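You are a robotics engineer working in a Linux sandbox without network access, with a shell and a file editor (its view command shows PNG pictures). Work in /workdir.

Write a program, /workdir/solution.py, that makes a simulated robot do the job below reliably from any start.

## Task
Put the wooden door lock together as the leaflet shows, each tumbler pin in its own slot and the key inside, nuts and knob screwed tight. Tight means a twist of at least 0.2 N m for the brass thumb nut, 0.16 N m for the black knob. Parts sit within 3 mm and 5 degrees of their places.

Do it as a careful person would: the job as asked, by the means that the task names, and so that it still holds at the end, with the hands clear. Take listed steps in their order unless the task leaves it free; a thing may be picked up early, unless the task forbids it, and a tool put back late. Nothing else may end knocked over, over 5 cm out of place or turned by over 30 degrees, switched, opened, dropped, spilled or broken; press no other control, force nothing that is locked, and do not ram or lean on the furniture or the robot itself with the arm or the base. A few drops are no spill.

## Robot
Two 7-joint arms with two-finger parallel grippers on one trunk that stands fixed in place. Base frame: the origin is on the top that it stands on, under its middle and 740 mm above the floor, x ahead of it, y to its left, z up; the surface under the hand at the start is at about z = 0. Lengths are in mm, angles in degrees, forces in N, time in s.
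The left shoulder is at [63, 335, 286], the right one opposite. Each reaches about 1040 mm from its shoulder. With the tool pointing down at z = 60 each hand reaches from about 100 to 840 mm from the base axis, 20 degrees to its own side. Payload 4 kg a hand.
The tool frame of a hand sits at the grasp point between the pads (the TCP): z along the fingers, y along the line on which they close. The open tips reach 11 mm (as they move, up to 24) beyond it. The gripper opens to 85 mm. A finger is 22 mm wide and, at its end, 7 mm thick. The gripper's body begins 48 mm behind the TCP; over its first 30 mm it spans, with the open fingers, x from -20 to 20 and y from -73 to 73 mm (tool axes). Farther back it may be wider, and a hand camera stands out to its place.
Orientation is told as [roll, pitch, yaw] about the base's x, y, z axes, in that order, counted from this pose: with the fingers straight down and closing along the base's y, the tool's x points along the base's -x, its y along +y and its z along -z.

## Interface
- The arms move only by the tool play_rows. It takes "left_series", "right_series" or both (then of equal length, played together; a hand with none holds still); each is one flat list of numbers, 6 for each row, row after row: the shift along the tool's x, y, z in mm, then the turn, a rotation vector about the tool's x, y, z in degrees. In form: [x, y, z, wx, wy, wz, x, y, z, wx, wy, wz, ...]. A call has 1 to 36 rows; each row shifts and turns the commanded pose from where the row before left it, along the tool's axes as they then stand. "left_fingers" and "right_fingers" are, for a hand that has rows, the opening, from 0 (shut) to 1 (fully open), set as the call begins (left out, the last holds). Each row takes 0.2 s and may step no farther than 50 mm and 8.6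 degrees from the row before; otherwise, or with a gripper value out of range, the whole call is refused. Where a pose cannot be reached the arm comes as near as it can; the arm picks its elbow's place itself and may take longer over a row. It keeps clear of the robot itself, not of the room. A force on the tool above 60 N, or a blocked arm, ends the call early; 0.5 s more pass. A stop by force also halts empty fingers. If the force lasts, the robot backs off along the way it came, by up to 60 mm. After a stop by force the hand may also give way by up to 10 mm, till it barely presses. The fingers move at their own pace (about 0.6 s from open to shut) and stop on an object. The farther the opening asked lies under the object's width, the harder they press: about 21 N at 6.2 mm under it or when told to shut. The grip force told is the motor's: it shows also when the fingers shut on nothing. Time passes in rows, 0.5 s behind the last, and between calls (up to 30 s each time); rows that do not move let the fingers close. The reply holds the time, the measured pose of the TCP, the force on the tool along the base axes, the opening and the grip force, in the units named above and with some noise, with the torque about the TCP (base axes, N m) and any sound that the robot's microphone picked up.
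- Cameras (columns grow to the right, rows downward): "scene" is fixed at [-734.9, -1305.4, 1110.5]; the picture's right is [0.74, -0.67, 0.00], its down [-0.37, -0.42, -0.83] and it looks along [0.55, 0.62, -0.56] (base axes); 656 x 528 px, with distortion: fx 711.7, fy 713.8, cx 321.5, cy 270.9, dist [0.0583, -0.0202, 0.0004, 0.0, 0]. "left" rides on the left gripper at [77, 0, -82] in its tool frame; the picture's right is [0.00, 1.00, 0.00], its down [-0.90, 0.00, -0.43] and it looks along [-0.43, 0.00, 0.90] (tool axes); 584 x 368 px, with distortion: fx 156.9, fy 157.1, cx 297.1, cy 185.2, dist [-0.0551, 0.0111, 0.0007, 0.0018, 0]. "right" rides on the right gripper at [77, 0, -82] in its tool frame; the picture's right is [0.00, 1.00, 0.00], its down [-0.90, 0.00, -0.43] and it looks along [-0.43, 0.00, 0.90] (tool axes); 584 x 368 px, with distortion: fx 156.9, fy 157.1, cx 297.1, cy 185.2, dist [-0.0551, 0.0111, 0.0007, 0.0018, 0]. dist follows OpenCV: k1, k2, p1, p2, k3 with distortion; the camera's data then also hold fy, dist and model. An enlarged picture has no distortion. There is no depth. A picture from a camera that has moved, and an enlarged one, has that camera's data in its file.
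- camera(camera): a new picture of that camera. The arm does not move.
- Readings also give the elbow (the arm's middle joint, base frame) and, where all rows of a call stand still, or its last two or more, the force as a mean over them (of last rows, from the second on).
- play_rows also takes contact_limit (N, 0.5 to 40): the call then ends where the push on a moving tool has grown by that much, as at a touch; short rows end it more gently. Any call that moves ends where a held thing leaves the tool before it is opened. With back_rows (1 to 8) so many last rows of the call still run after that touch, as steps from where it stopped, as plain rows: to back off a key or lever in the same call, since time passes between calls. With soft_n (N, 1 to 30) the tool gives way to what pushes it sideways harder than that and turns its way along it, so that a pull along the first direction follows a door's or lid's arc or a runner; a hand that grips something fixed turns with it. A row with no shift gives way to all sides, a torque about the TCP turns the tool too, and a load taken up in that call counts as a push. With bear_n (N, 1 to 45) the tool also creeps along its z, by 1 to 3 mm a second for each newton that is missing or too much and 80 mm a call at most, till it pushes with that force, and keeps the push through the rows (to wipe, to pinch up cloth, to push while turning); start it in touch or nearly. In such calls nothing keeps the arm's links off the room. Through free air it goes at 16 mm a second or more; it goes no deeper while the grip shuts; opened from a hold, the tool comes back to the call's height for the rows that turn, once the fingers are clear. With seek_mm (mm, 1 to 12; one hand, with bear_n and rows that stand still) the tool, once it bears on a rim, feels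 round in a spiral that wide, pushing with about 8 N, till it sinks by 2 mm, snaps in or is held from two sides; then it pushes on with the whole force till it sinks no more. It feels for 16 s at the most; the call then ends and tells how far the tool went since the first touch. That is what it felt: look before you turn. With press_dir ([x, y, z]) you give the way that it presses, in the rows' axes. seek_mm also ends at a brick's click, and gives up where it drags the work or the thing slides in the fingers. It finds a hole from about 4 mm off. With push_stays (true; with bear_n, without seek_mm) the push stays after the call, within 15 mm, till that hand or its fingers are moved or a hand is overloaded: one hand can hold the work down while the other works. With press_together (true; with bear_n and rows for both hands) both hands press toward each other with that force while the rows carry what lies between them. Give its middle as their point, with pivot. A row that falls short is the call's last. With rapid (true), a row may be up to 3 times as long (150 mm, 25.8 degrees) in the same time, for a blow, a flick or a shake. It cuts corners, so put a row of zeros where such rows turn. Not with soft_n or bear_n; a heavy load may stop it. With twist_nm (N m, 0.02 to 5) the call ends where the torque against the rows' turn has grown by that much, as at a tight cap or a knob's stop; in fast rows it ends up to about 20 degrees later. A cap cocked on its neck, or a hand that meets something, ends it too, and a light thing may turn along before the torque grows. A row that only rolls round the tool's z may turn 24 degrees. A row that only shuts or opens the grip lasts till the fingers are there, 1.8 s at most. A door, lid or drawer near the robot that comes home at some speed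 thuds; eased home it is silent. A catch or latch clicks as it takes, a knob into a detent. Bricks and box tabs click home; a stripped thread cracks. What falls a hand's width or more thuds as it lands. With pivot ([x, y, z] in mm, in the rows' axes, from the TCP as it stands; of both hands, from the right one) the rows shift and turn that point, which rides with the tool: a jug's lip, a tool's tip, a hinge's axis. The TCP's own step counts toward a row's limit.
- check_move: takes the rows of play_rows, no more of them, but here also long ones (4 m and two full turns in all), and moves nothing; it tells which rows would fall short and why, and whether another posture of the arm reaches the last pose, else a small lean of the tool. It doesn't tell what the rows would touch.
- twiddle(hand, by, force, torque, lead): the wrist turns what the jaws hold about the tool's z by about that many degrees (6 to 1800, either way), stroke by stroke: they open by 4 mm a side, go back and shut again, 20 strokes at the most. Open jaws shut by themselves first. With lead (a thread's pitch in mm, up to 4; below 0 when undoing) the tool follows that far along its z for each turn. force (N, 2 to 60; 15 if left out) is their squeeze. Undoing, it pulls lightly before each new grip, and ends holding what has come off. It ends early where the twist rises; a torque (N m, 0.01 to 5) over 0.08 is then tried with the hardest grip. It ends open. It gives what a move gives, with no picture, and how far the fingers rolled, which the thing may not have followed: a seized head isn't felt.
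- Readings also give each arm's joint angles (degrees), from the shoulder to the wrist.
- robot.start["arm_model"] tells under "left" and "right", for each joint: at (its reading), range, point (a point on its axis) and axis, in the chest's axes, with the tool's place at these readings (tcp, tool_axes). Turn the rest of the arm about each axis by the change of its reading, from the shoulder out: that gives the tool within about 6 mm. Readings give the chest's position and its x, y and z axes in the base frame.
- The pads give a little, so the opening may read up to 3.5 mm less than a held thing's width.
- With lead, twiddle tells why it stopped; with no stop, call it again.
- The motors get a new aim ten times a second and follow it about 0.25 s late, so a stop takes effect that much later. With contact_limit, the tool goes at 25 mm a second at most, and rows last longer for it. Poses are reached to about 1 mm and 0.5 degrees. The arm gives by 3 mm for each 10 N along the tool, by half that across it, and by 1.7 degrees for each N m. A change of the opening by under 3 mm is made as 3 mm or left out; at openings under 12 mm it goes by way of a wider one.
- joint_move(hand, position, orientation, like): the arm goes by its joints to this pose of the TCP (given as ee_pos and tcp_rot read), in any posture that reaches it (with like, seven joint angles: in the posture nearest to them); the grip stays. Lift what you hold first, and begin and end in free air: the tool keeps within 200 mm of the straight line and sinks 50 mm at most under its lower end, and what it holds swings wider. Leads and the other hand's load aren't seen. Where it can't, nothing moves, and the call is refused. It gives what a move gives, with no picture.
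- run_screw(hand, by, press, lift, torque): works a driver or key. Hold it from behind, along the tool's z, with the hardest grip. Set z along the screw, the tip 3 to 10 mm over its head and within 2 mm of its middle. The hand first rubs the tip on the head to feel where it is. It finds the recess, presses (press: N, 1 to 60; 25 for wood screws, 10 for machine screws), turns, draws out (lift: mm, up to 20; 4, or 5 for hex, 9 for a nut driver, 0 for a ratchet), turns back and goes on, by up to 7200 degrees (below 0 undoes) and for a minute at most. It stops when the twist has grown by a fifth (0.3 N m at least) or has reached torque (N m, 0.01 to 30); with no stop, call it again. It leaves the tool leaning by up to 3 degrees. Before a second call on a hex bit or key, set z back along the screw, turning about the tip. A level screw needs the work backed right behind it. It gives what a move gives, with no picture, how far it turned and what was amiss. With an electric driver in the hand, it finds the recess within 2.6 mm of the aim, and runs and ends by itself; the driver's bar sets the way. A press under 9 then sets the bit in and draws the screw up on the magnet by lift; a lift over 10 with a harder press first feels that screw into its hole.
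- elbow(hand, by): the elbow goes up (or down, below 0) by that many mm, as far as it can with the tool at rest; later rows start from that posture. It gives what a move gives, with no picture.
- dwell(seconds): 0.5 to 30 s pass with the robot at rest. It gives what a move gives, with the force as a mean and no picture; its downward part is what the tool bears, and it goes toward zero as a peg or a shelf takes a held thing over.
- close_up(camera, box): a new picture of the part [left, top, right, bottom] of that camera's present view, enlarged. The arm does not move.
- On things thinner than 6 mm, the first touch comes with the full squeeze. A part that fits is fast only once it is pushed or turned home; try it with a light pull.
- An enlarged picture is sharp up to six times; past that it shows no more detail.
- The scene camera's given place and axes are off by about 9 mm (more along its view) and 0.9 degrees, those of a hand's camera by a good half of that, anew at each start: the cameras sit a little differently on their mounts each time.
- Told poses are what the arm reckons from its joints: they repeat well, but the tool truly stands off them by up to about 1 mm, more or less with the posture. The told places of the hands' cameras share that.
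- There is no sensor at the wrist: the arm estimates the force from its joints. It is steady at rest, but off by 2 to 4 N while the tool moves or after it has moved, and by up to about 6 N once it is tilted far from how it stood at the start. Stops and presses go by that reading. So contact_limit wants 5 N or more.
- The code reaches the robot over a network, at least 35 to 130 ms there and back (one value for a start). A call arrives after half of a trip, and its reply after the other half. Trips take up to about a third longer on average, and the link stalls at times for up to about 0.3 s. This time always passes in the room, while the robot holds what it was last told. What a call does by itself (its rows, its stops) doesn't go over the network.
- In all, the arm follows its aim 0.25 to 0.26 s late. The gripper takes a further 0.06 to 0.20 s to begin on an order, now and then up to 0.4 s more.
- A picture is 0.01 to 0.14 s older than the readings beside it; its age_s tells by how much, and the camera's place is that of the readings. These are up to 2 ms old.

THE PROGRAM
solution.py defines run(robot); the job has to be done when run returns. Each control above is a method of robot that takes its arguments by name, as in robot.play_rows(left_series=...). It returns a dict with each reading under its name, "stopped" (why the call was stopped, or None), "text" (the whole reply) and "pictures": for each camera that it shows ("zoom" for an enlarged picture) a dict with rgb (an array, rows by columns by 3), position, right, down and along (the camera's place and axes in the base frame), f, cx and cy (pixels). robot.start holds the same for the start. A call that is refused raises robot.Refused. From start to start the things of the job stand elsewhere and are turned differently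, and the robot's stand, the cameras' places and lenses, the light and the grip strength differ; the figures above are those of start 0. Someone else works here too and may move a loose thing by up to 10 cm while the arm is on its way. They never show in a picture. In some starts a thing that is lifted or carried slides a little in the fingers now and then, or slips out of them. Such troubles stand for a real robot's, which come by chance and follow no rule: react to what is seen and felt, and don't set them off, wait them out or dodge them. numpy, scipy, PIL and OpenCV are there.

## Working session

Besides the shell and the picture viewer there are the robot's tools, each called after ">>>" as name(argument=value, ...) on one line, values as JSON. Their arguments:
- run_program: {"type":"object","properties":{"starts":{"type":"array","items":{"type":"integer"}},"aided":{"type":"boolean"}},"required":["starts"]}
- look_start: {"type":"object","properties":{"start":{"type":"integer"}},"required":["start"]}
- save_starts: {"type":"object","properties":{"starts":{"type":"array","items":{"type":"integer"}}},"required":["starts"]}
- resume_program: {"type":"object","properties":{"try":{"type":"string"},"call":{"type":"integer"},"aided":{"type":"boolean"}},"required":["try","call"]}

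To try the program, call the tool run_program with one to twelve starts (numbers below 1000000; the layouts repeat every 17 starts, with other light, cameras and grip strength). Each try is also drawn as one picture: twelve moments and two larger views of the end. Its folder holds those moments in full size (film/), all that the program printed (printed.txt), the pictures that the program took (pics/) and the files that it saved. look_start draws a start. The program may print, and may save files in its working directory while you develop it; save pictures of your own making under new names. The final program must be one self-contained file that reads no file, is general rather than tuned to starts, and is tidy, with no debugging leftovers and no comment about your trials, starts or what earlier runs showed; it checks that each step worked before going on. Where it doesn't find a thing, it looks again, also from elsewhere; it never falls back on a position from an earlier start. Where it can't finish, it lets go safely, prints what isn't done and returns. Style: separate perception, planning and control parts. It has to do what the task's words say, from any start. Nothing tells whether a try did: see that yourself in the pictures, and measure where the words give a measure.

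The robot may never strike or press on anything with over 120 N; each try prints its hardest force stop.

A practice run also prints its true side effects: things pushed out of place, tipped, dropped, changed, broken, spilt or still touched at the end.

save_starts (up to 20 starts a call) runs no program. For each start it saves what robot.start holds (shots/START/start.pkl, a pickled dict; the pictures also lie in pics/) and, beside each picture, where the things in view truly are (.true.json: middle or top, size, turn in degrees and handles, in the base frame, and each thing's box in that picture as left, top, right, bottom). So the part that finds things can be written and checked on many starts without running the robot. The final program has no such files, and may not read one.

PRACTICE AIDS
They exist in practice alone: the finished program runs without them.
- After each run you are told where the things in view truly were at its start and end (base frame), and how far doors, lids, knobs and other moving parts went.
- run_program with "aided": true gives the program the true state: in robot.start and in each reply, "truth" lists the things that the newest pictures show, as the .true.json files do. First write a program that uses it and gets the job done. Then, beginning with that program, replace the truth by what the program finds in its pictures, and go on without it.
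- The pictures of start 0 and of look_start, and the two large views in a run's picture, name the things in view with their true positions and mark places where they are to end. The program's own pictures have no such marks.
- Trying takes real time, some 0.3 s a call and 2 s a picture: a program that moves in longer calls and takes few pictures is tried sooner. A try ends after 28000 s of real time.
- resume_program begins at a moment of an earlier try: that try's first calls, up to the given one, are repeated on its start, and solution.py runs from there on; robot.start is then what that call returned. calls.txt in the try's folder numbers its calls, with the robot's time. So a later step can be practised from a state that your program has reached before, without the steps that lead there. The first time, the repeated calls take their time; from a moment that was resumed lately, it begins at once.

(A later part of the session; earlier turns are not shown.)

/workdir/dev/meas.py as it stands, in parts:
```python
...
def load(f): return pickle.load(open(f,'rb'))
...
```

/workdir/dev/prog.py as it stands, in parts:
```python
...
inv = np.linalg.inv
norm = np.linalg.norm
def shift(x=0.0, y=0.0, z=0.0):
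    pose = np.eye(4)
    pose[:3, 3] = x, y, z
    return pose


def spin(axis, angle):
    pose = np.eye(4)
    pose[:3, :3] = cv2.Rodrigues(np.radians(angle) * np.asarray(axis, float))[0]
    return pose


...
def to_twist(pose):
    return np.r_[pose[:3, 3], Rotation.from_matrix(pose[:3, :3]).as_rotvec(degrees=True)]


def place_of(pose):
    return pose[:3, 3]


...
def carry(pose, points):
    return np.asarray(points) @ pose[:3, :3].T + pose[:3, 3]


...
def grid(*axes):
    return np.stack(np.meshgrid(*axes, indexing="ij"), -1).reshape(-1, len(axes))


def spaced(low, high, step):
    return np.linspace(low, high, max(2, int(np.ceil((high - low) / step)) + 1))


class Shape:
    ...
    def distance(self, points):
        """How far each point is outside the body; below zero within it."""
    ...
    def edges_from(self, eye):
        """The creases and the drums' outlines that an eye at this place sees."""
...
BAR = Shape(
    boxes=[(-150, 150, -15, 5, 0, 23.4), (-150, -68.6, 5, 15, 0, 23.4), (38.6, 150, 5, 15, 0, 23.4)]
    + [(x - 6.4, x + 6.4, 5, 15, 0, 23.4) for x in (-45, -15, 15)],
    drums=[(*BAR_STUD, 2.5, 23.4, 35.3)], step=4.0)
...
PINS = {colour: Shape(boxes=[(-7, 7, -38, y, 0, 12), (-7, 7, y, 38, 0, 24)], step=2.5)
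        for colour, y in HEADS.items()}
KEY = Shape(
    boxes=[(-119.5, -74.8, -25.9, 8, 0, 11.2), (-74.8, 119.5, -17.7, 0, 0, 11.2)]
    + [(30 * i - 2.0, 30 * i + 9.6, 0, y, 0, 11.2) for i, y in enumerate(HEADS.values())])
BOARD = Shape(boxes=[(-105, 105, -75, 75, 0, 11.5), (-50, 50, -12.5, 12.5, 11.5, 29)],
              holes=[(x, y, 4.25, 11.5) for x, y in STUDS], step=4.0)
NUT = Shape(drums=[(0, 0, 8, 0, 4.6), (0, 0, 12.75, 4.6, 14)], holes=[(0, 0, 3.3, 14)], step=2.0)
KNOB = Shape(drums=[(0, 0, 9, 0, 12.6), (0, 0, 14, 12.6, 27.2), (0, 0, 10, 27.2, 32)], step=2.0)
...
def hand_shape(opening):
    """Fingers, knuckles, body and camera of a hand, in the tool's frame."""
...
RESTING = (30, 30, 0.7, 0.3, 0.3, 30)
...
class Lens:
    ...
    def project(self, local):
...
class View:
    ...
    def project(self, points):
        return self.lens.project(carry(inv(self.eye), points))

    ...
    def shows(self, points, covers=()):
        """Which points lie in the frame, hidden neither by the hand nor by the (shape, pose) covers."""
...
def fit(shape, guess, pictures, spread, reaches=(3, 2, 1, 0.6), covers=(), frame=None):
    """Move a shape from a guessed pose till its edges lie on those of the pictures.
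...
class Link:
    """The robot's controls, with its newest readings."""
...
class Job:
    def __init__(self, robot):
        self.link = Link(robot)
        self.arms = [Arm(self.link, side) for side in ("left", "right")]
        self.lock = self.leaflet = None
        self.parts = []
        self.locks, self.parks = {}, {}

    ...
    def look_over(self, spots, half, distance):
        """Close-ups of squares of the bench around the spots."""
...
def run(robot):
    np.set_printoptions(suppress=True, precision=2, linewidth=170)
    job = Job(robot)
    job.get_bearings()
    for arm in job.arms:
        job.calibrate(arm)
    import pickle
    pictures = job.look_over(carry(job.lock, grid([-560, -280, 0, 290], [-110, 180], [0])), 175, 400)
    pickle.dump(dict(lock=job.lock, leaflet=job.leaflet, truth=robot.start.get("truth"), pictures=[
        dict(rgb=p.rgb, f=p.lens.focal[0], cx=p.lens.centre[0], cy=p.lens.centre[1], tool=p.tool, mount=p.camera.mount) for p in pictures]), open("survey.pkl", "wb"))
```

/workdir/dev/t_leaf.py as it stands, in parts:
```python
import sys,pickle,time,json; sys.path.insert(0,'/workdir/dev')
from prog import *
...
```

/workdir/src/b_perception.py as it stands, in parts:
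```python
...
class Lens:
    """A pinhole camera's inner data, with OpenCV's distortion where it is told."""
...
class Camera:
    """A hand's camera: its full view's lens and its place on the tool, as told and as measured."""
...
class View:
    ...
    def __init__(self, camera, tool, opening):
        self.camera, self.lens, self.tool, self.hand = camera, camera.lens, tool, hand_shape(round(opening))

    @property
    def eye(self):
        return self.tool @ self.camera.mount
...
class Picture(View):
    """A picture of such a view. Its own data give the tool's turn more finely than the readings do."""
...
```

```bash
cd /workdir; for d in $(ls -d runs/* | tail -3); do echo $d; cat $d/printed.txt; done
```

```text
runs/012_start0
lock [ 341.32 -241.57   -0.29] -89.81536693969387 0.9309142195946026
leaflet [ 675.27 -224.49   -0.  ] -89.81536693969387
view left [ 341.75 -238.4    -2.44] -89.87283017905622 0.9012288091709237
view left [ 343.44 -243.24   -2.79] -89.86016374368884 0.9199446278826922
view left [ 347.63 -242.07   -2.72] -89.87026470743797 0.9500378501135504
view left [ 346.85 -237.65   -2.89] -89.83783562034303 0.9158705718089373
mount [-3.05  2.44 -1.56 -0.33  0.39  0.22] [ 344.7  -240.18   -0.  ] -89.88440819373452 [0.12 0.07 0.1  0.09]
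view right [ 347.96 -238.29   -5.23] -89.95604142888526 0.9330014480717235
view right [ 347.56 -241.97   -5.47] -89.91966999277724 0.9308513066116514
view right [ 343.78 -241.71   -5.16] -89.90955893207979 0.9403720446373229
view right [ 343.87 -237.23   -5.18] -89.90537114634512 0.9124540353405449
mount [-2.81  2.49 -4.84  0.23  0.01  0.05] [ 345.63 -239.6    -0.01] -89.95923322825135 [0.16 0.15 0.08 0.09]
survey right [ 239.2 -230.5  312. ] 1 64.1
survey right [233.9  50.7 311.5] 2 67.0
survey right [ 525.3 -229.9  311.9] 1 70.8
survey right [ 530.6 -520.4  312.1] 1 73.4
survey right [ 245.4 -528.9  312. ] 1 76.2
survey left [235.1 309.9 312.1] 2 80.6
runs/012_start1
lock [591.47  -2.23  -6.03] 0.3951581491891613 0.8770125985381745
leaflet [481.95 312.96  -0.  ] 2.395158149189161
view left [588.73  -3.52  -3.72] 0.35728666847532864 0.9159444354368027
view left [588.79  -5.59  -3.53] 0.372381277721586 0.9370536298515498
view left [591.6   -5.63  -3.49] 0.3504508243649636 0.9316088512046948
view left [591.77  -3.55  -3.51] 0.4035769847245212 0.9243581946240916
mount [ 0.16  1.17 -3.17 -0.22 -0.29 -0.13] [590.22  -4.6   -0.  ] 0.3662368966915929 [0.16 0.11 0.1  0.15]
view right [592.44   1.32  -1.48] 0.43449594399811675 0.8257627253511448
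view right [595.82  -5.84  -1.5 ] 0.45476699860580516 0.855591989579356
view right [587.23  -9.16  -1.26] 0.4301482749176218 0.8348068475842954
view right [584.31  -2.14  -1.42] 0.44271849923548096 0.8536848986309619
mount [-7.2   0.23 -1.45  0.06  0.2   0.18] [589.94  -3.98  -0.  ] 0.364471585821053 [0.19 0.17 0.12 0.12]
survey right [ 594.4 -103.8  310.8] 1 58.8
survey right [298.6 173.9 316.6] 1 62.6
survey right [ 19.4 177.2 311.8] 1 66.7
survey right [  25.  -110.6  311.6] 1 70.9
survey right [ 310.3 -105.9  311.9] 1 74.4
survey right [506.8 111.4 293.8] 1 76.7
survey right [ 773.  -130.5  292.7] 1 79.3
survey right [721.9  92.6 256.1] 1 81.9
runs/012_start4
lock [491.01  -1.26  -1.39] -0.47039488984701994 0.8838256512186573
leaflet [481.2  344.78  -0.  ] -2.47039488984702
view left [482.68  -9.26  -9.63] -0.24871394103997174 0.8861295237405662
view left [495.77  -9.8   -9.34] -0.2483270066290294 0.8994293303068466
view left [496.3    1.28  -9.71] -0.2538496483546075 0.9004145417387326
view left [483.44   1.85  -9.38] -0.19253259475561557 0.9129280109777519
mount [ 4.01  7.24 -6.62 -0.57  0.2   0.05] [489.55  -4.04  -0.01] -0.18990634594845884 [0.1  0.08 0.12 0.16]
view right [491.31  -1.13  -2.64] -0.4259278551207911 0.9083133342957472
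view right [494.03  -5.62  -2.58] -0.4194547245499349 0.915324536110002
view right [490.38  -8.96  -2.3 ] -0.4627417977053474 0.9159427033651859
view right [486.2   -4.26  -2.39] -0.45395017650405445 0.9150264777662812
mount [-1.85  0.89 -2.25 -0.05 -0.37 -0.15] [490.14  -4.94  -0.  ] -0.4660009355570618 [0.1  0.11 0.12 0.09]
survey right [ 493.2 -104.4  311. ] 1 58.0
survey right [ 207.9 -102.2  311.4] 2 60.7
survey right [202.1 182.4 311.5] 1 64.6
survey right [-77.9 184.1 311.8] 1 68.1
survey right [428.6 106.  293.7] 1 73.2
survey right [ 687.1 -141.6  293.3] 1 75.8
survey right [684.5 113.6 290.9] 1 82.7
```

```bash
cd /workdir; cat > build.sh <<'EOF'
#!/bin/bash
# dev build keeps the lines marked DBG; "final" strips them
cd /workdir
cat src/[a-z]_*.py src/ZZ_debug.py > dev/prog.py
cat src/[a-z]_*.py | grep -v '#DBG' > dev/final.py
if [ "$1" = final ]; then cp dev/final.py solution.py; elif [ "$1" = dev ]; then cp dev/prog.py solution.py; fi
EOF
cat > src/ZZ_debug.py <<'EOF'


import pickle, time, os
np.set_printoptions(suppress=True, precision=2, linewidth=200)
_LINK = []
def note(*a):
    t = _LINK[0].readings["time_s"] if _LINK else 0
    with open("log.txt", "a") as f:
        print(f"{t:7.1f}", *[np.round(x, 2) if isinstance(x, (float, np.floating)) else x for x in a], file=f)
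def pack(p):
    return dict(rgb=p.rgb, f=p.lens.focal[0], cx=p.lens.centre[0], cy=p.lens.centre[1], tool=p.tool, mount=p.camera.mount, opening=p.opening)
def unpack(d):
    cam = Camera.__new__(Camera); cam.mount = d["mount"]; cam.told_mount = d["mount"]; cam.lens = Lens(d)
    e = d["tool"] @ d["mount"]
    return Picture(dict(d, position=e[:3, 3], right=e[:3, 0], down=e[:3, 1], along=e[:3, 2]), cam, d["tool"][:3, 3], d.get("opening", 85))
_N = [0]
def keep(name, pictures, **more):
    _N[0] += 1
    os.makedirs("k", exist_ok=True)
    pickle.dump(dict(more, pictures=[pack(p) for p in pictures], truth=_LINK[0].readings.get("truth")), open(f"k/{_N[0]:03d}_{name}.pkl", "wb"))
    note("kept", f"{_N[0]:03d}_{name}")
def show(pose):
    t = to_twist(pose)
    return "[%.2f %.2f %.2f | %.2f %.2f %.2f]" % tuple(t)
EOF
python3 - <<'EOF'
import re
s=open('/workdir/src/e_job.py').read()
s=re.sub(r'^(\s*)print\((".*)\)$',r'\1note(\2)  #DBG',s,flags=re.M)
s=s.replace("        self.link = Link(robot)\n","        self.link = Link(robot)\n        _LINK[:] = [self.link]  #DBG\n")
i=s.index("    import pickle")
s=s[:i]+'''    pictures = job.look_over(carry(job.lock, grid([-560, -280, 0, 290], [-110, 180], [0])), 175, 400)
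    keep("survey", pictures, lock=job.lock, leaflet=job.leaflet)
'''
open('/workdir/src/e_job.py','w').write(s)
s=open('/workdir/src/b_perception.py').read()
s=s.replace("hand_shape(round(opening))\n\n    @property","hand_shape(round(opening))\n        self.opening = opening  #DBG\n\n    @property")
open('/workdir/src/b_perception.py','w').write(s)
EOF
./build.sh dev
```

```text
(no output)
```

>>> run_program(starts=[19,20,22,23,25,26,27,28,31,32])

```text
start 19: the program ran to its end; ended at 81 s after 36 calls; force stops 0; side effects: none; picture: runs/013_start19/film.png
truly, at the start (base frame, mm): notched sliding bar middle [314.0, 310.0, 18.0], turned 9.0 degrees; red tumbler pin middle [149.0, 159.0, 12.0], turned -31.0 degrees; cream tumbler pin middle [620.0, 153.0, 12.0], turned -77.0 degrees; black tumbler pin middle [488.0, 154.0, 12.0], turned 78.0 degrees; yellow tumbler pin middle [490.0, 404.0, 12.0], turned 32.0 degrees; toothed wooden key middle [274.0, 70.0, 6.0], turned -4.0 degrees; lock front board middle [336.0, -428.0, 15.0], turned -82.0 degrees; brass thumb nut middle [470.0, 41.0, 7.0], turned -116.0 degrees; brass thumb nut middle [520.0, -258.0, 7.0], turned -102.0 degrees; brass thumb nut middle [492.0, -34.0, 7.0], turned 32.0 degrees; brass thumb nut middle [557.0, -438.0, 7.0], turned 117.0 degrees; black knob middle [420.0, 209.0, 16.0], turned 146.0 degrees; lock leaflet middle [659.0, -113.0, 133.0], turned -90.0 degrees
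truly, at the end (base frame, mm): notched sliding bar middle [314.0, 310.0, 18.0], turned 9.0 degrees; red tumbler pin middle [149.0, 159.0, 12.0], turned -31.0 degrees; cream tumbler pin middle [620.0, 153.0, 12.0], turned -77.0 degrees; black tumbler pin middle [488.0, 154.0, 12.0], turned 78.0 degrees; yellow tumbler pin middle [490.0, 404.0, 12.0], turned 32.0 degrees; toothed wooden key middle [274.0, 70.0, 6.0], turned -4.0 degrees; lock front board middle [336.0, -428.0, 15.0], turned -82.0 degrees; brass thumb nut middle [470.0, 41.0, 7.0], turned -116.0 degrees; brass thumb nut middle [520.0, -258.0, 7.0], turned -102.0 degrees; brass thumb nut middle [492.0, -34.0, 7.0], turned 32.0 degrees; brass thumb nut middle [557.0, -438.0, 7.0], turned 117.0 degrees; black knob middle [420.0, 209.0, 16.0], turned 146.0 degrees; lock leaflet middle [659.0, -113.0, 133.0], turned -90.0 degrees; louvre slat middle [320.0, -760.0, 30.0], turned 76.0 degrees

start 20: the program ran to its end; ended at 83 s after 37 calls; force stops 0; side effects: none; picture: runs/013_start20/film.png
truly, at the start (base frame, mm): notched sliding bar middle [427.0, 316.0, 18.0], turned -1.0 degrees; red tumbler pin middle [156.0, 236.0, 12.0], turned 22.0 degrees; cream tumbler pin middle [584.0, 196.0, 12.0], turned 136.0 degrees; black tumbler pin middle [409.0, 368.0, 12.0], turned 102.0 degrees; yellow tumbler pin middle [304.0, 167.0, 12.0], turned 57.0 degrees; toothed wooden key middle [251.0, 60.0, 6.0], turned -2.0 degrees; lock front board middle [388.0, -462.0, 15.0], turned -53.0 degrees; brass thumb nut middle [493.0, -201.0, 7.0], turned -48.0 degrees; brass thumb nut middle [222.0, -182.0, 7.0], turned 26.0 degrees; brass thumb nut middle [509.0, -145.0, 7.0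], turned 81.0 degrees; brass thumb nut middle [559.0, -388.0, 7.0], turned -132.0 degrees; black knob middle [234.0, 347.0, 16.0], turned 136.0 degrees; lock leaflet middle [657.0, -104.0, 133.0], turned -91.0 degrees
truly, at the end (base frame, mm): notched sliding bar middle [427.0, 316.0, 18.0], turned -1.0 degrees; red tumbler pin middle [156.0, 236.0, 12.0], turned 22.0 degrees; cream tumbler pin middle [584.0, 196.0, 12.0], turned 136.0 degrees; black tumbler pin middle [409.0, 368.0, 12.0], turned 102.0 degrees; yellow tumbler pin middle [304.0, 167.0, 12.0], turned 57.0 degrees; toothed wooden key middle [251.0, 60.0, 6.0], turned -2.0 degrees; lock front board middle [388.0, -462.0, 15.0], turned -53.0 degrees; brass thumb nut middle [493.0, -201.0, 7.0], turned -48.0 degrees; brass thumb nut middle [222.0, -182.0, 7.0], turned 26.0 degrees; brass thumb nut middle [509.0, -145.0, 7.0], turned 81.0 degrees; brass thumb nut middle [559.0, -388.0, 7.0], turned -132.0 degrees; black knob middle [234.0, 347.0, 16.0], turned 136.0 degrees; lock leaflet middle [657.0, -104.0, 133.0], turned -91.0 degrees; louvre slat middle [320.0, -760.0, 30.0], turned 76.0 degrees

start 22: the program ran to its end; ended at 74 s after 36 calls; force stops 0; side effects: none; picture: runs/013_start22/film.png
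truly, at the start (base frame, mm): notched sliding bar middle [149.0, 89.0, 18.0], turned 90.0 degrees; red tumbler pin middle [299.0, 38.0, 12.0], turned -176.0 degrees; cream tumbler pin middle [222.0, -42.0, 12.0], turned -23.0 degrees; black tumbler pin middle [384.0, -185.0, 12.0], turned 50.0 degrees; yellow tumbler pin middle [296.0, 134.0, 12.0], turned -24.0 degrees; toothed wooden key middle [379.0, 18.0, 6.0], turned 99.0 degrees; lock front board middle [926.0, -121.0, 15.0], turned -6.0 degrees; brass thumb nut middle [625.0, 109.0, 7.0], turned -5.0 degrees; brass thumb nut middle [896.0, 214.0, 7.0], turned -31.0 degrees; brass thumb nut middle [559.0, 143.0, 7.0], turned -66.0 degrees; brass thumb nut middle [638.0, -153.0, 7.0], turned 159.0 degrees; black knob middle [-12.0, 121.0, 16.0], turned 67.0 degrees; lock leaflet middle [557.0, 312.0, 133.0], turned -2.0 degrees
truly, at the end (base frame, mm): notched sliding bar middle [149.0, 89.0, 18.0], turned 90.0 degrees; red tumbler pin middle [299.0, 38.0, 12.0], turned -176.0 degrees; cream tumbler pin middle [222.0, -42.0, 12.0], turned -23.0 degrees; black tumbler pin middle [384.0, -185.0, 12.0], turned 50.0 degrees; yellow tumbler pin middle [296.0, 134.0, 12.0], turned -24.0 degrees; toothed wooden key middle [379.0, 18.0, 6.0], turned 99.0 degrees; lock front board middle [926.0, -121.0, 15.0], turned -6.0 degrees; brass thumb nut middle [625.0, 109.0, 7.0], turned -5.0 degrees; brass thumb nut middle [896.0, 214.0, 7.0], turned -31.0 degrees; brass thumb nut middle [559.0, 143.0, 7.0], turned -66.0 degrees; brass thumb nut middle [638.0, -153.0, 7.0], turned 159.0 degrees; black knob middle [-12.0, 121.0, 16.0], turned 67.0 degrees; lock leaflet middle [557.0, 312.0, 133.0], turned -2.0 degrees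; cover bead middle [1081.0, -5.0, 6.0], turned 90.0 degrees

start 23: the program ran to its end; ended at 77 s after 37 calls; force stops 0; side effects: none; picture: runs/013_start23/film.png
truly, at the start (base frame, mm): notched sliding bar middle [122.0, -57.0, 18.0], turned 81.0 degrees; red tumbler pin middle [283.0, -210.0, 12.0], turned -94.0 degrees; cream tumbler pin middle [302.0, -44.0, 12.0], turned 32.0 degrees; black tumbler pin middle [281.0, 116.0, 12.0], turned -79.0 degrees; yellow tumbler pin middle [215.0, 85.0, 12.0], turned -179.0 degrees; toothed wooden key middle [393.0, -12.0, 6.0], turned 102.0 degrees; lock front board middle [918.0, -53.0, 15.0], turned -75.0 degrees; brass thumb nut middle [769.0, 312.0, 7.0], turned -39.0 degrees; brass thumb nut middle [527.0, 144.0, 7.0], turned -3.0 degrees; brass thumb nut middle [737.0, 174.0, 7.0], turned -134.0 degrees; brass thumb nut middle [615.0, 147.0, 7.0], turned -123.0 degrees; black knob middle [158.0, 190.0, 16.0], turned 147.0 degrees; lock leaflet middle [481.0, 308.0, 133.0], turned 1.0 degrees
truly, at the end (base frame, mm): notched sliding bar middle [122.0, -57.0, 18.0], turned 81.0 degrees; red tumbler pin middle [283.0, -210.0, 12.0], turned -94.0 degrees; cream tumbler pin middle [302.0, -44.0, 12.0], turned 32.0 degrees; black tumbler pin middle [281.0, 116.0, 12.0], turned -79.0 degrees; yellow tumbler pin middle [215.0, 85.0, 12.0], turned -179.0 degrees; toothed wooden key middle [393.0, -12.0, 6.0], turned 102.0 degrees; lock front board middle [918.0, -53.0, 15.0], turned -75.0 degrees; brass thumb nut middle [769.0, 312.0, 7.0], turned -39.0 degrees; brass thumb nut middle [527.0, 144.0, 7.0], turned -3.0 degrees; brass thumb nut middle [737.0, 174.0, 7.0],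 turned -134.0 degrees; brass thumb nut middle [615.0, 147.0, 7.0], turned -123.0 degrees; black knob middle [158.0, 190.0, 16.0], turned 147.0 degrees; lock leaflet middle [481.0, 308.0, 133.0], turned 1.0 degrees; cover bead middle [1081.0, -5.0, 6.0], turned 90.0 degrees

start 25: the program ran to its end; ended at 79 s after 37 calls; force stops 0; side effects: none; picture: runs/013_start25/film.png
truly, at the start (base frame, mm): notched sliding bar middle [136.0, 50.0, 18.0], turned 91.0 degrees; red tumbler pin middle [411.0, 80.0, 12.0], turned 175.0 degrees; cream tumbler pin middle [321.0, 107.0, 12.0], turned -114.0 degrees; black tumbler pin middle [354.0, 3.0, 12.0], turned -106.0 degrees; yellow tumbler pin middle [218.0, 45.0, 12.0], turned 178.0 degrees; toothed wooden key middle [398.0, -163.0, 6.0], turned -70.0 degrees; lock front board middle [928.0, -18.0, 15.0], turned -5.0 degrees; brass thumb nut middle [762.0, 223.0, 7.0], turned -66.0 degrees; brass thumb nut middle [476.0, 145.0, 7.0], turned 28.0 degrees; brass thumb nut middle [849.0, 172.0, 7.0], turned -128.0 degrees; brass thumb nut middle [712.0, -181.0, 7.0], turned 176.0 degrees; black knob middle [168.0, -133.0, 16.0], turned 79.0 degrees; lock leaflet middle [516.0, 324.0, 133.0], turned -2.0 degrees
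truly, at the end (base frame, mm): notched sliding bar middle [136.0, 50.0, 18.0], turned 91.0 degrees; red tumbler pin middle [411.0, 80.0, 12.0], turned 175.0 degrees; cream tumbler pin middle [321.0, 107.0, 12.0], turned -114.0 degrees; black tumbler pin middle [354.0, 3.0, 12.0], turned -106.0 degrees; yellow tumbler pin middle [218.0, 45.0, 12.0], turned 178.0 degrees; toothed wooden key middle [398.0, -163.0, 6.0], turned -70.0 degrees; lock front board middle [928.0, -18.0, 15.0], turned -5.0 degrees; brass thumb nut middle [762.0, 223.0, 7.0], turned -66.0 degrees; brass thumb nut middle [476.0, 145.0, 7.0], turned 28.0 degrees; brass thumb nut middle [849.0, 172.0, 7.0], turned -128.0 degrees; brass thumb nut middle [712.0, -181.0, 7.0], turned 176.0 degrees; black knob middle [168.0, -133.0, 16.0], turned 79.0 degrees; lock leaflet middle [516.0, 324.0, 133.0], turned -2.0 degrees; cover bead middle [1081.0, -5.0, 6.0], turned 90.0 degrees

start 26: the program ran to its end; ended at 87 s after 35 calls; force stops 0; side effects: none; picture: runs/013_start26/film.png
truly, at the start (base frame, mm): notched sliding bar middle [360.0, 271.0, 18.0], turned -1.0 degrees; red tumbler pin middle [167.0, 54.0, 12.0], turned -117.0 degrees; cream tumbler pin middle [475.0, 355.0, 12.0], turned 94.0 degrees; black tumbler pin middle [241.0, 347.0, 12.0], turned -71.0 degrees; yellow tumbler pin middle [331.0, 192.0, 12.0], turned 107.0 degrees; toothed wooden key middle [403.0, 48.0, 6.0], turned -170.0 degrees; lock front board middle [302.0, -462.0, 15.0], turned 73.0 degrees; brass thumb nut middle [575.0, -429.0, 7.0], turned -132.0 degrees; brass thumb nut middle [496.0, -275.0, 7.0], turned 27.0 degrees; brass thumb nut middle [470.0, -73.0, 7.0],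 turned -99.0 degrees; brass thumb nut middle [494.0, -175.0, 7.0], turned 33.0 degrees; black knob middle [323.0, 409.0, 16.0], turned -80.0 degrees; lock leaflet middle [641.0, -85.0, 133.0], turned -89.0 degrees
truly, at the end (base frame, mm): notched sliding bar middle [360.0, 271.0, 18.0], turned -1.0 degrees; red tumbler pin middle [167.0, 54.0, 12.0], turned -117.0 degrees; cream tumbler pin middle [475.0, 355.0, 12.0], turned 94.0 degrees; black tumbler pin middle [241.0, 347.0, 12.0], turned -71.0 degrees; yellow tumbler pin middle [331.0, 192.0, 12.0], turned 107.0 degrees; toothed wooden key middle [403.0, 48.0, 6.0], turned -170.0 degrees; lock front board middle [302.0, -462.0, 15.0], turned 73.0 degrees; brass thumb nut middle [575.0, -429.0, 7.0], turned -132.0 degrees; brass thumb nut middle [496.0, -275.0, 7.0], turned 27.0 degrees; brass thumb nut middle [470.0, -73.0, 7.0], turned -99.0 degrees; brass thumb nut middle [494.0, -175.0, 7.0], turned 33.0 degrees; black knob middle [323.0, 409.0, 16.0], turned -80.0 degrees

start 27: the program ran to its end; ended at 88 s after 36 calls; force stops 0; side effects: none; picture: runs/013_start27/film.png
truly, at the start (base frame, mm): notched sliding bar middle [484.0, 288.0, 18.0], turned -5.0 degrees; red tumbler pin middle [155.0, 214.0, 12.0], turned 167.0 degrees; cream tumbler pin middle [518.0, 450.0, 12.0], turned 124.0 degrees; black tumbler pin middle [192.0, 333.0, 12.0], turned -108.0 degrees; yellow tumbler pin middle [336.0, 410.0, 12.0], turned -156.0 degrees; toothed wooden key middle [302.0, 97.0, 6.0], turned 16.0 degrees; lock front board middle [237.0, -427.0, 15.0], turned -103.0 degrees; brass thumb nut middle [498.0, -124.0, 7.0], turned 142.0 degrees; brass thumb nut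 middle [507.0, -279.0, 7.0], turned 156.0 degrees; brass thumb nut middle [428.0, -457.0, 7.0], turned -42.0 degrees; brass thumb nut middle [642.0, -410.0, 7.0], turned -123.0 degrees; black knob middle [482.0, 51.0, 16.0], turned 31.0 degrees; lock leaflet middle [654.0, -131.0, 133.0], turned -86.0 degrees
truly, at the end (base frame, mm): notched sliding bar middle [484.0, 288.0, 18.0], turned -5.0 degrees; red tumbler pin middle [155.0, 214.0, 12.0], turned 167.0 degrees; cream tumbler pin middle [518.0, 450.0, 12.0], turned 124.0 degrees; black tumbler pin middle [192.0, 333.0, 12.0], turned -108.0 degrees; yellow tumbler pin middle [336.0, 410.0, 12.0], turned -156.0 degrees; toothed wooden key middle [302.0, 97.0, 6.0], turned 16.0 degrees; lock front board middle [237.0, -427.0, 15.0], turned -103.0 degrees; brass thumb nut middle [498.0, -124.0, 7.0], turned 142.0 degrees; brass thumb nut middle [507.0, -279.0, 7.0], turned 156.0 degrees; brass thumb nut middle [428.0, -457.0, 7.0], turned -42.0 degrees; brass thumb nut middle [642.0, -410.0, 7.0], turned -123.0 degrees; black knob middle [482.0, 51.0, 16.0], turned 31.0 degrees; lock leaflet middle [654.0, -131.0, 133.0], turned -86.0 degrees; louvre slat middle [320.0, -760.0, 30.0], turned 76.0 degrees

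start 28: the program ran to its end; ended at 76 s after 35 calls; force stops 0; side effects: none; picture: runs/013_start28/film.png
truly, at the start (base frame, mm): notched sliding bar middle [419.0, 335.0, 18.0], turned -13.0 degrees; red tumbler pin middle [218.0, -156.0, 12.0], turned -153.0 degrees; cream tumbler pin middle [386.0, 101.0, 12.0], turned -67.0 degrees; black tumbler pin middle [131.0, 201.0, 12.0], turned 126.0 degrees; yellow tumbler pin middle [506.0, 110.0, 12.0], turned 18.0 degrees; toothed wooden key middle [518.0, -124.0, 6.0], turned -89.0 degrees; lock front board middle [294.0, -569.0, 15.0], turned 124.0 degrees; brass thumb nut middle [196.0, -269.0, 7.0], turned -143.0 degrees; brass thumb nut middle [500.0, -345.0, 7.0], turned -16.0 degrees; brass thumb nut middle [459.0, -510.0, 7.0], turned 25.0 degrees; brass thumb nut middle [650.0, -470.0, 7.0], turned 167.0 degrees; black knob middle [218.0, 102.0, 16.0], turned 177.0 degrees; lock leaflet middle [670.0, -166.0, 133.0], turned -93.0 degrees; cover bead middle [345.0, -731.0, 6.0], turned 0.0 degrees; cover bead middle [345.0, -795.0, 6.0], turned 0.0 degrees
truly, at the end (base frame, mm): notched sliding bar middle [419.0, 335.0, 18.0], turned -13.0 degrees; red tumbler pin middle [218.0, -156.0, 12.0], turned -153.0 degrees; cream tumbler pin middle [386.0, 101.0, 12.0], turned -67.0 degrees; black tumbler pin middle [131.0, 201.0, 12.0], turned 126.0 degrees; yellow tumbler pin middle [506.0, 110.0, 12.0], turned 18.0 degrees; toothed wooden key middle [518.0, -124.0, 6.0], turned -89.0 degrees; lock front board middle [294.0, -569.0, 15.0], turned 124.0 degrees; brass thumb nut middle [196.0, -269.0, 7.0], turned -143.0 degrees; brass thumb nut middle [500.0, -345.0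, 7.0], turned -16.0 degrees; brass thumb nut middle [459.0, -510.0, 7.0], turned 25.0 degrees; brass thumb nut middle [650.0, -470.0, 7.0], turned 167.0 degrees; black knob middle [218.0, 102.0, 16.0], turned 177.0 degrees

start 31: the program ran to its end; ended at 83 s after 38 calls; force stops 0; side effects: none; picture: runs/013_start31/film.png
truly, at the start (base frame, mm): notched sliding bar middle [492.0, 299.0, 18.0], turned 26.0 degrees; red tumbler pin middle [416.0, 160.0, 12.0], turned -20.0 degrees; cream tumbler pin middle [421.0, 436.0, 12.0], turned 118.0 degrees; black tumbler pin middle [195.0, -84.0, 12.0], turned 31.0 degrees; yellow tumbler pin middle [180.0, 247.0, 12.0], turned 138.0 degrees; toothed wooden key middle [365.0, 70.0, 6.0], turned -2.0 degrees; lock front board middle [243.0, -417.0, 15.0], turned 110.0 degrees; brass thumb nut middle [481.0, -156.0, 7.0], turned -147.0 degrees; brass thumb nut middle [454.0, -289.0, 7.0], turned 37.0 degrees; brass thumb nut middle [562.0, -463.0, 7.0], turned 169.0 degrees; brass thumb nut middle [647.0, -376.0, 7.0], turned -1.0 degrees; black knob middle [220.0, 362.0, 16.0], turned -60.0 degrees; lock leaflet middle [628.0, -98.0, 133.0], turned -94.0 degrees; cover bead middle [345.0, -631.0, 6.0], turned 0.0 degrees; cover bead middle [345.0, -695.0, 6.0], turned 0.0 degrees; corner peg middle [472.0, -769.0, 35.0], turned -90.0 degrees
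truly, at the end (base frame, mm): notched sliding bar middle [492.0, 299.0, 18.0], turned 26.0 degrees; red tumbler pin middle [416.0, 160.0, 12.0], turned -20.0 degrees; cream tumbler pin middle [421.0, 436.0, 12.0], turned 118.0 degrees; black tumbler pin middle [195.0, -84.0, 12.0], turned 31.0 degrees; yellow tumbler pin middle [180.0, 247.0, 12.0], turned 138.0 degrees; toothed wooden key middle [365.0, 70.0, 6.0], turned -2.0 degrees; lock front board middle [243.0, -417.0, 15.0], turned 110.0 degrees; brass thumb nut middle [481.0, -156.0, 7.0], turned -147.0 degrees; brass thumb nut middle [454.0, -289.0, 7.0], turned 37.0 degrees; brass thumb nut middle [562.0, -463.0, 7.0], turned 169.0 degrees; black knob middle [220.0, 362.0, 16.0], turned -60.0 degrees; lock leaflet middle [628.0, -98.0, 133.0], turned -94.0 degrees

start 32: the program ran to its end; ended at 84 s after 37 calls; force stops 0; side effects: none; picture: runs/013_start32/film.png
truly, at the start (base frame, mm): notched sliding bar middle [274.0, 706.0, 18.0], turned -88.0 degrees; red tumbler pin middle [564.0, 598.0, 12.0], turned 176.0 degrees; cream tumbler pin middle [180.0, 613.0, 12.0], turned -9.0 degrees; black tumbler pin middle [362.0, 817.0, 12.0], turned -27.0 degrees; yellow tumbler pin middle [452.0, 856.0, 12.0], turned -137.0 degrees; toothed wooden key middle [386.0, 486.0, 6.0], turned 167.0 degrees; lock front board middle [186.0, 0.0, 15.0], turned -118.0 degrees; brass thumb nut middle [480.0, 312.0, 7.0], turned 110.0 degrees; brass thumb nut middle [484.0, 176.0, 7.0], turned 54.0 degrees; brass thumb nut middle [479.0, 18.0, 7.0], turned 120.0 degrees; brass thumb nut middle [515.0, -48.0, 7.0], turned -134.0 degrees; black knob middle [413.0, 694.0, 16.0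], turned 115.0 degrees; cover bead middle [345.0, -231.0, 6.0], turned 0.0 degrees
truly, at the end (base frame, mm): notched sliding bar middle [274.0, 706.0, 18.0], turned -88.0 degrees; red tumbler pin middle [564.0, 598.0, 12.0], turned 176.0 degrees; cream tumbler pin middle [180.0, 613.0, 12.0], turned -9.0 degrees; black tumbler pin middle [362.0, 817.0, 12.0], turned -27.0 degrees; yellow tumbler pin middle [452.0, 856.0, 12.0], turned -137.0 degrees; toothed wooden key middle [386.0, 486.0, 6.0], turned 167.0 degrees; lock front board middle [186.0, 0.0, 15.0], turned -118.0 degrees; brass thumb nut middle [480.0, 312.0, 7.0], turned 110.0 degrees; brass thumb nut middle [484.0, 176.0, 7.0], turned 54.0 degrees; brass thumb nut middle [479.0, 18.0, 7.0], turned 120.0 degrees; brass thumb nut middle [515.0, -48.0, 7.0], turned -134.0 degrees; black knob middle [413.0, 694.0, 16.0], turned 115.0 degrees; louvre slat middle [320.0, -360.0, 30.0], turned 76.0 degrees; louvre slat middle [320.0, -390.0, 30.0], turned 76.0 degrees; louvre slat middle [320.0, -420.0, 30.0], turned 76.0 degrees; louvre slat middle [320.0, -450.0, 30.0], turned 76.0 degrees
```

```bash
cd /workdir; for d in runs/013*; do echo $d $(grep -c view $d/log.txt); grep -E "mount" $d/log.txt; done
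```

```text
runs/013_start19 8
   31.4 mount [-6.87 -0.79 -9.63 -0.43  0.16  0.19] [ 345.05 -139.8    -0.01] -90.76 [0.15 0.11 0.13 0.15]
   59.0 mount [ 2.91 -3.74 -3.9   0.28  0.54  0.23] [ 345.29 -139.92   -0.  ] -90.28 [0.08 0.11 0.14 0.1 ]
runs/013_start20 8
   31.8 mount [-0.13  4.86 -9.75 -0.17  0.41  0.17] [ 345.17 -139.53   -0.01] -89.86 [0.07 0.07 0.13 0.12]
   59.1 mount [ -0.81  -5.14 -12.78  -0.12   0.01   0.01] [ 345.06 -139.85   -0.01] -90.03 [0.11 0.14 0.14 0.13]
runs/013_start22 8
   29.3 mount [ 1.61 -1.67 -0.44  0.03 -0.16 -0.11] [589.67  -4.8    0.  ] -0.3 [0.1  0.13 0.1  0.05]
   54.6 mount [ 3.96 -1.13 -1.22  0.46 -0.37 -0.22] [589.87  -4.94  -0.  ] -0.23 [0.14 0.11 0.09 0.1 ]
runs/013_start23 8
   28.3 mount [-6.78  4.24  1.44 -0.11 -0.06  0.07] [590.23  -5.16  -0.  ] 0.26 [0.11 0.11 0.09 0.12]
   53.6 mount [ 2.7  -2.5   8.91  0.31 -0.15 -0.1 ] [590.26  -4.88   0.01] -0.0 [0.2  0.15 0.14 0.17]
runs/013_start25 8
   28.9 mount [-4.33 -1.14  6.99 -0.1   0.02  0.04] [590.41  -4.98   0.01] 0.13 [0.13 0.12 0.13 0.15]
   54.2 mount [-3.85 -3.1   1.38 -0.42 -0.05  0.03] [589.36  -5.14   0.  ] -0.03 [0.05 0.06 0.1  0.1 ]
runs/013_start26 8
   30.8 mount [-7.44  2.81  8.91 -0.18  0.11  0.13] [ 346.11 -140.08    0.01] -90.28 [0.11 0.16 0.17 0.15]
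   58.5 mount [-3.19  0.77  4.72 -0.13 -0.06 -0.01] [ 344.14 -140.69    0.  ] -90.5 [0.16 0.11 0.14 0.18]
runs/013_start27 8
   35.7 mount [ 7.88  0.35 -4.19  0.18  0.11 -0.02] [ 344.38 -140.67   -0.  ] -90.0 [0.2  0.21 0.15 0.09]
   64.0 mount [ 0.    1.87  2.   -0.16 -0.05 -0.02] [ 344.8 -140.3    0. ] -89.75 [0.09 0.09 0.14 0.14]
runs/013_start28 8
   29.7 mount [ 0.03  3.03  5.81 -0.42  0.01 -0.  ] [ 345.46 -239.94    0.  ] -90.12 [0.1  0.11 0.07 0.06]
   57.5 mount [-6.51  4.55  1.32  0.22  0.54  0.31] [ 344.84 -239.87   -0.  ] -90.38 [0.12 0.13 0.11 0.12]
runs/013_start31 8
   32.3 mount [-1.78  3.26 -3.33 -0.22  0.12  0.08] [ 345.41 -138.96   -0.  ] -90.84 [0.15 0.15 0.13 0.12]
   61.0 mount [ 2.19  1.56 -9.96 -0.75  0.21  0.04] [ 344.69 -139.83   -0.01] -90.27 [0.11 0.17 0.14 0.13]
runs/013_start32 8
   31.1 mount [-2.18  4.61 -3.31  0.1   0.2   0.04] [344.78 259.04  -0.01] -89.63 [0.16 0.1  0.26 0.24]
   58.7 mount [ 1.23 -0.34 -3.05  0.09 -0.37 -0.25] [345.66 260.89  -0.  ] -89.15 [0.23 0.22 0.15 0.18]
```

```bash
cd /workdir; cat > dev/common.py <<'EOF'
import sys,pickle,time,json,glob; sys.path.insert(0,'/workdir/dev')
from prog import *
def truth(s):
    T={}
    for c in ['scene','left','right']:
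        for t in json.load(open(f'/workdir/shots/{s%17}/pics/000_{c}.true.json'))['things']: T[(t['name'],tuple(t['centre']))]=t
    return list(T.values())
SH={'notched sliding bar':BAR,'toothed wooden key':KEY,'lock front board':BOARD,'brass thumb nut':NUT,'black knob':KNOB,**{c+' tumbler pin':PINS[c] for c in PINS}}
def tpose(t): return shift(*t['centre'][:2])@spin(Z,t['yaw'])
def surveys():
    for f in sorted(glob.glob('/workdir/runs/012*/survey.pkl')+glob.glob('/workdir/runs/*/k/*survey.pkl')):
        s=int(f.split('start')[1].split('/')[0]); d=pickle.load(open(f,'rb'))
        yield s,d,[unpack(p) for p in d['pictures']]
def overlay(p,items,k=1):
    im=cv2.resize(p.rgb,None,fx=k,fy=k,interpolation=cv2.INTER_CUBIC) if k!=1 else p.rgb.copy()
    for shape,pose,col in items:
        P,_=shape.edges_from(carry(inv(pose),place_of(p.eye))); P=carry(pose,P); P=P[p.shows(P)]
        for q in p.project(P): cv2.circle(im,tuple(np.round((q*k+(k-1)/2)*16).astype(int).tolist()),10,col,-1,cv2.LINE_AA,4)
    return im
def save(ims,cols,name='a'):
    h=max(i.shape[0] for i in ims); w=max(i.shape[1] for i in ims)
    M=np.zeros((h*((len(ims)+cols-1)//cols),w*cols,3),np.uint8)
    for i,im in enumerate(ims): M[(i//cols)*h:(i//cols)*h+im.shape[0],(i%cols)*w:(i%cols)*w+im.shape[1]]=im
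    cv2.imwrite(f'/workdir/pics/{name}.png',M[...,::-1])
EOF
cat > dev/t_col.py <<'EOF'
from common import *
from collections import defaultdict
S=defaultdict(list); crops=defaultdict(list)
for s,d,P in surveys():
    for t in truth(s):
        if t['name'] not in SH: continue
        sh=SH[t['name']]; g=tpose(t)
        c=carry(g,sh.middle)
        ps=[p for p in P if p.shows(c[None])[0]]
        if not ps: print('unseen',s,t['name']); continue
        f=fit(sh,g,ps,RESTING,(4,2,1,.6))
        p=min(ps,key=lambda p:norm(place_of(p.eye)-c))
        q=grid(*(spaced(a+2.5,b-2.5,3) for a,b in zip(sh.low,sh.high))); q=q[sh.distance(q)<-2]
        # rays through the body
        W=carry(f.pose,q); W=W[p.shows(W)]; px=np.round(p.project(W)).astype(int); col=p.rgb[px[:,1],px[:,0]].astype(float)+8
        b=np.median(p.rgb.reshape(-1,3),0)+8
        L=np.log(col/b); F=np.c_[L[:,1],L[:,0]-L[:,1],L[:,1]-L[:,2]]
        S[t['name']].append([f.support,norm(f.pose[:2,3]-g[:2,3]),*np.median(F,0),np.percentile(F[:,0],15),*np.log(b[:2]/b[1:])])
        u=np.round(p.project(c)).astype(int); r=45
        crops[t['name']].append(cv2.resize(cv2.getRectSubPix(p.rgb,(2*r,2*r),tuple(map(float,u))),None,fx=1.6,fy=1.6,interpolation=cv2.INTER_CUBIC))
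for k,v in S.items():
    v=np.array(v); print(k,len(v)); print('  min',v.min(0)); print('  med',np.median(v,0)); print('  max',v.max(0))
save(crops['black tumbler pin']+crops['black knob']+crops['brass thumb nut'][:26]+crops['red tumbler pin']+crops['cream tumbler pin'],13)
EOF
python3 dev/t_col.py
```

```text
notched sliding bar 13
  min [ 0.52  0.09 -0.2   0.14 -0.07 -0.73  0.03 -0.01]
  med [ 0.83  0.9  -0.08  0.2   0.05 -0.17  0.05  0.08]
  max [0.91 2.83 0.08 0.24 0.09 0.01 0.14 0.13]
red tumbler pin 13
  min [ 0.5   0.32 -0.48  0.4  -0.07 -1.21  0.01  0.02]
  med [ 0.84  1.09 -0.05  0.49  0.01 -0.33  0.06  0.04]
  max [ 0.96  3.28  0.12  0.65  0.06 -0.07  0.15  0.14]
cream tumbler pin 13
  min [ 0.54  0.06 -0.29 -0.12 -0.22 -0.93 -0.01  0.02]
  med [ 0.75  1.07  0.77 -0.04  0.04  0.67  0.05  0.08]
  max [1.   2.69 0.9  0.01 0.07 0.81 0.12 0.12]
black tumbler pin 13
  min [ 0.57  0.23 -0.52 -0.08 -0.18 -1.54  0.03  0.  ]
  med [ 0.78  0.92 -0.24 -0.04 -0.09 -0.7   0.07  0.09]
  max [ 0.91  1.72  0.1   0.01 -0.07  0.05  0.15  0.18]
yellow tumbler pin 13
  min [ 0.51  0.28  0.41  0.    0.43 -0.28  0.01  0.02]
  med [0.73 0.83 0.6  0.09 0.58 0.49 0.06 0.06]
  max [0.96 2.14 0.76 0.14 0.69 0.7  0.12 0.13]
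toothed wooden key 13
  min [ 0.51  0.44  0.38 -0.    0.11  0.25  0.01  0.02]
  med [0.67 0.79 0.71 0.04 0.15 0.62 0.08 0.06]
  max [0.94 2.08 0.9  0.06 0.18 0.77 0.13 0.15]
lock front board 13
  min [ 0.57  0.35  0.23  0.2   0.15  0.12  0.01 -0.01]
  med [0.77 0.78 0.3  0.21 0.17 0.19 0.05 0.06]
  max [0.91 1.96 0.44 0.23 0.19 0.33 0.18 0.15]
brass thumb nut 52
  min [ 0.44  0.24  0.01 -0.19  0.01 -0.78  0.01  0.  ]
  med [0.75 0.76 0.56 0.04 0.69 0.48 0.09 0.09]
  max [0.97 3.12 0.97 0.14 0.83 0.91 0.21 0.2 ]
black knob 13
  min [ 0.34  0.21 -0.33 -0.08 -0.22 -1.01  0.02 -0.01]
  med [ 0.68  0.6  -0.25 -0.01 -0.07 -0.7   0.05  0.07]
  max [ 0.91  2.25  0.06  0.01 -0.04 -0.4   0.12  0.18]
```

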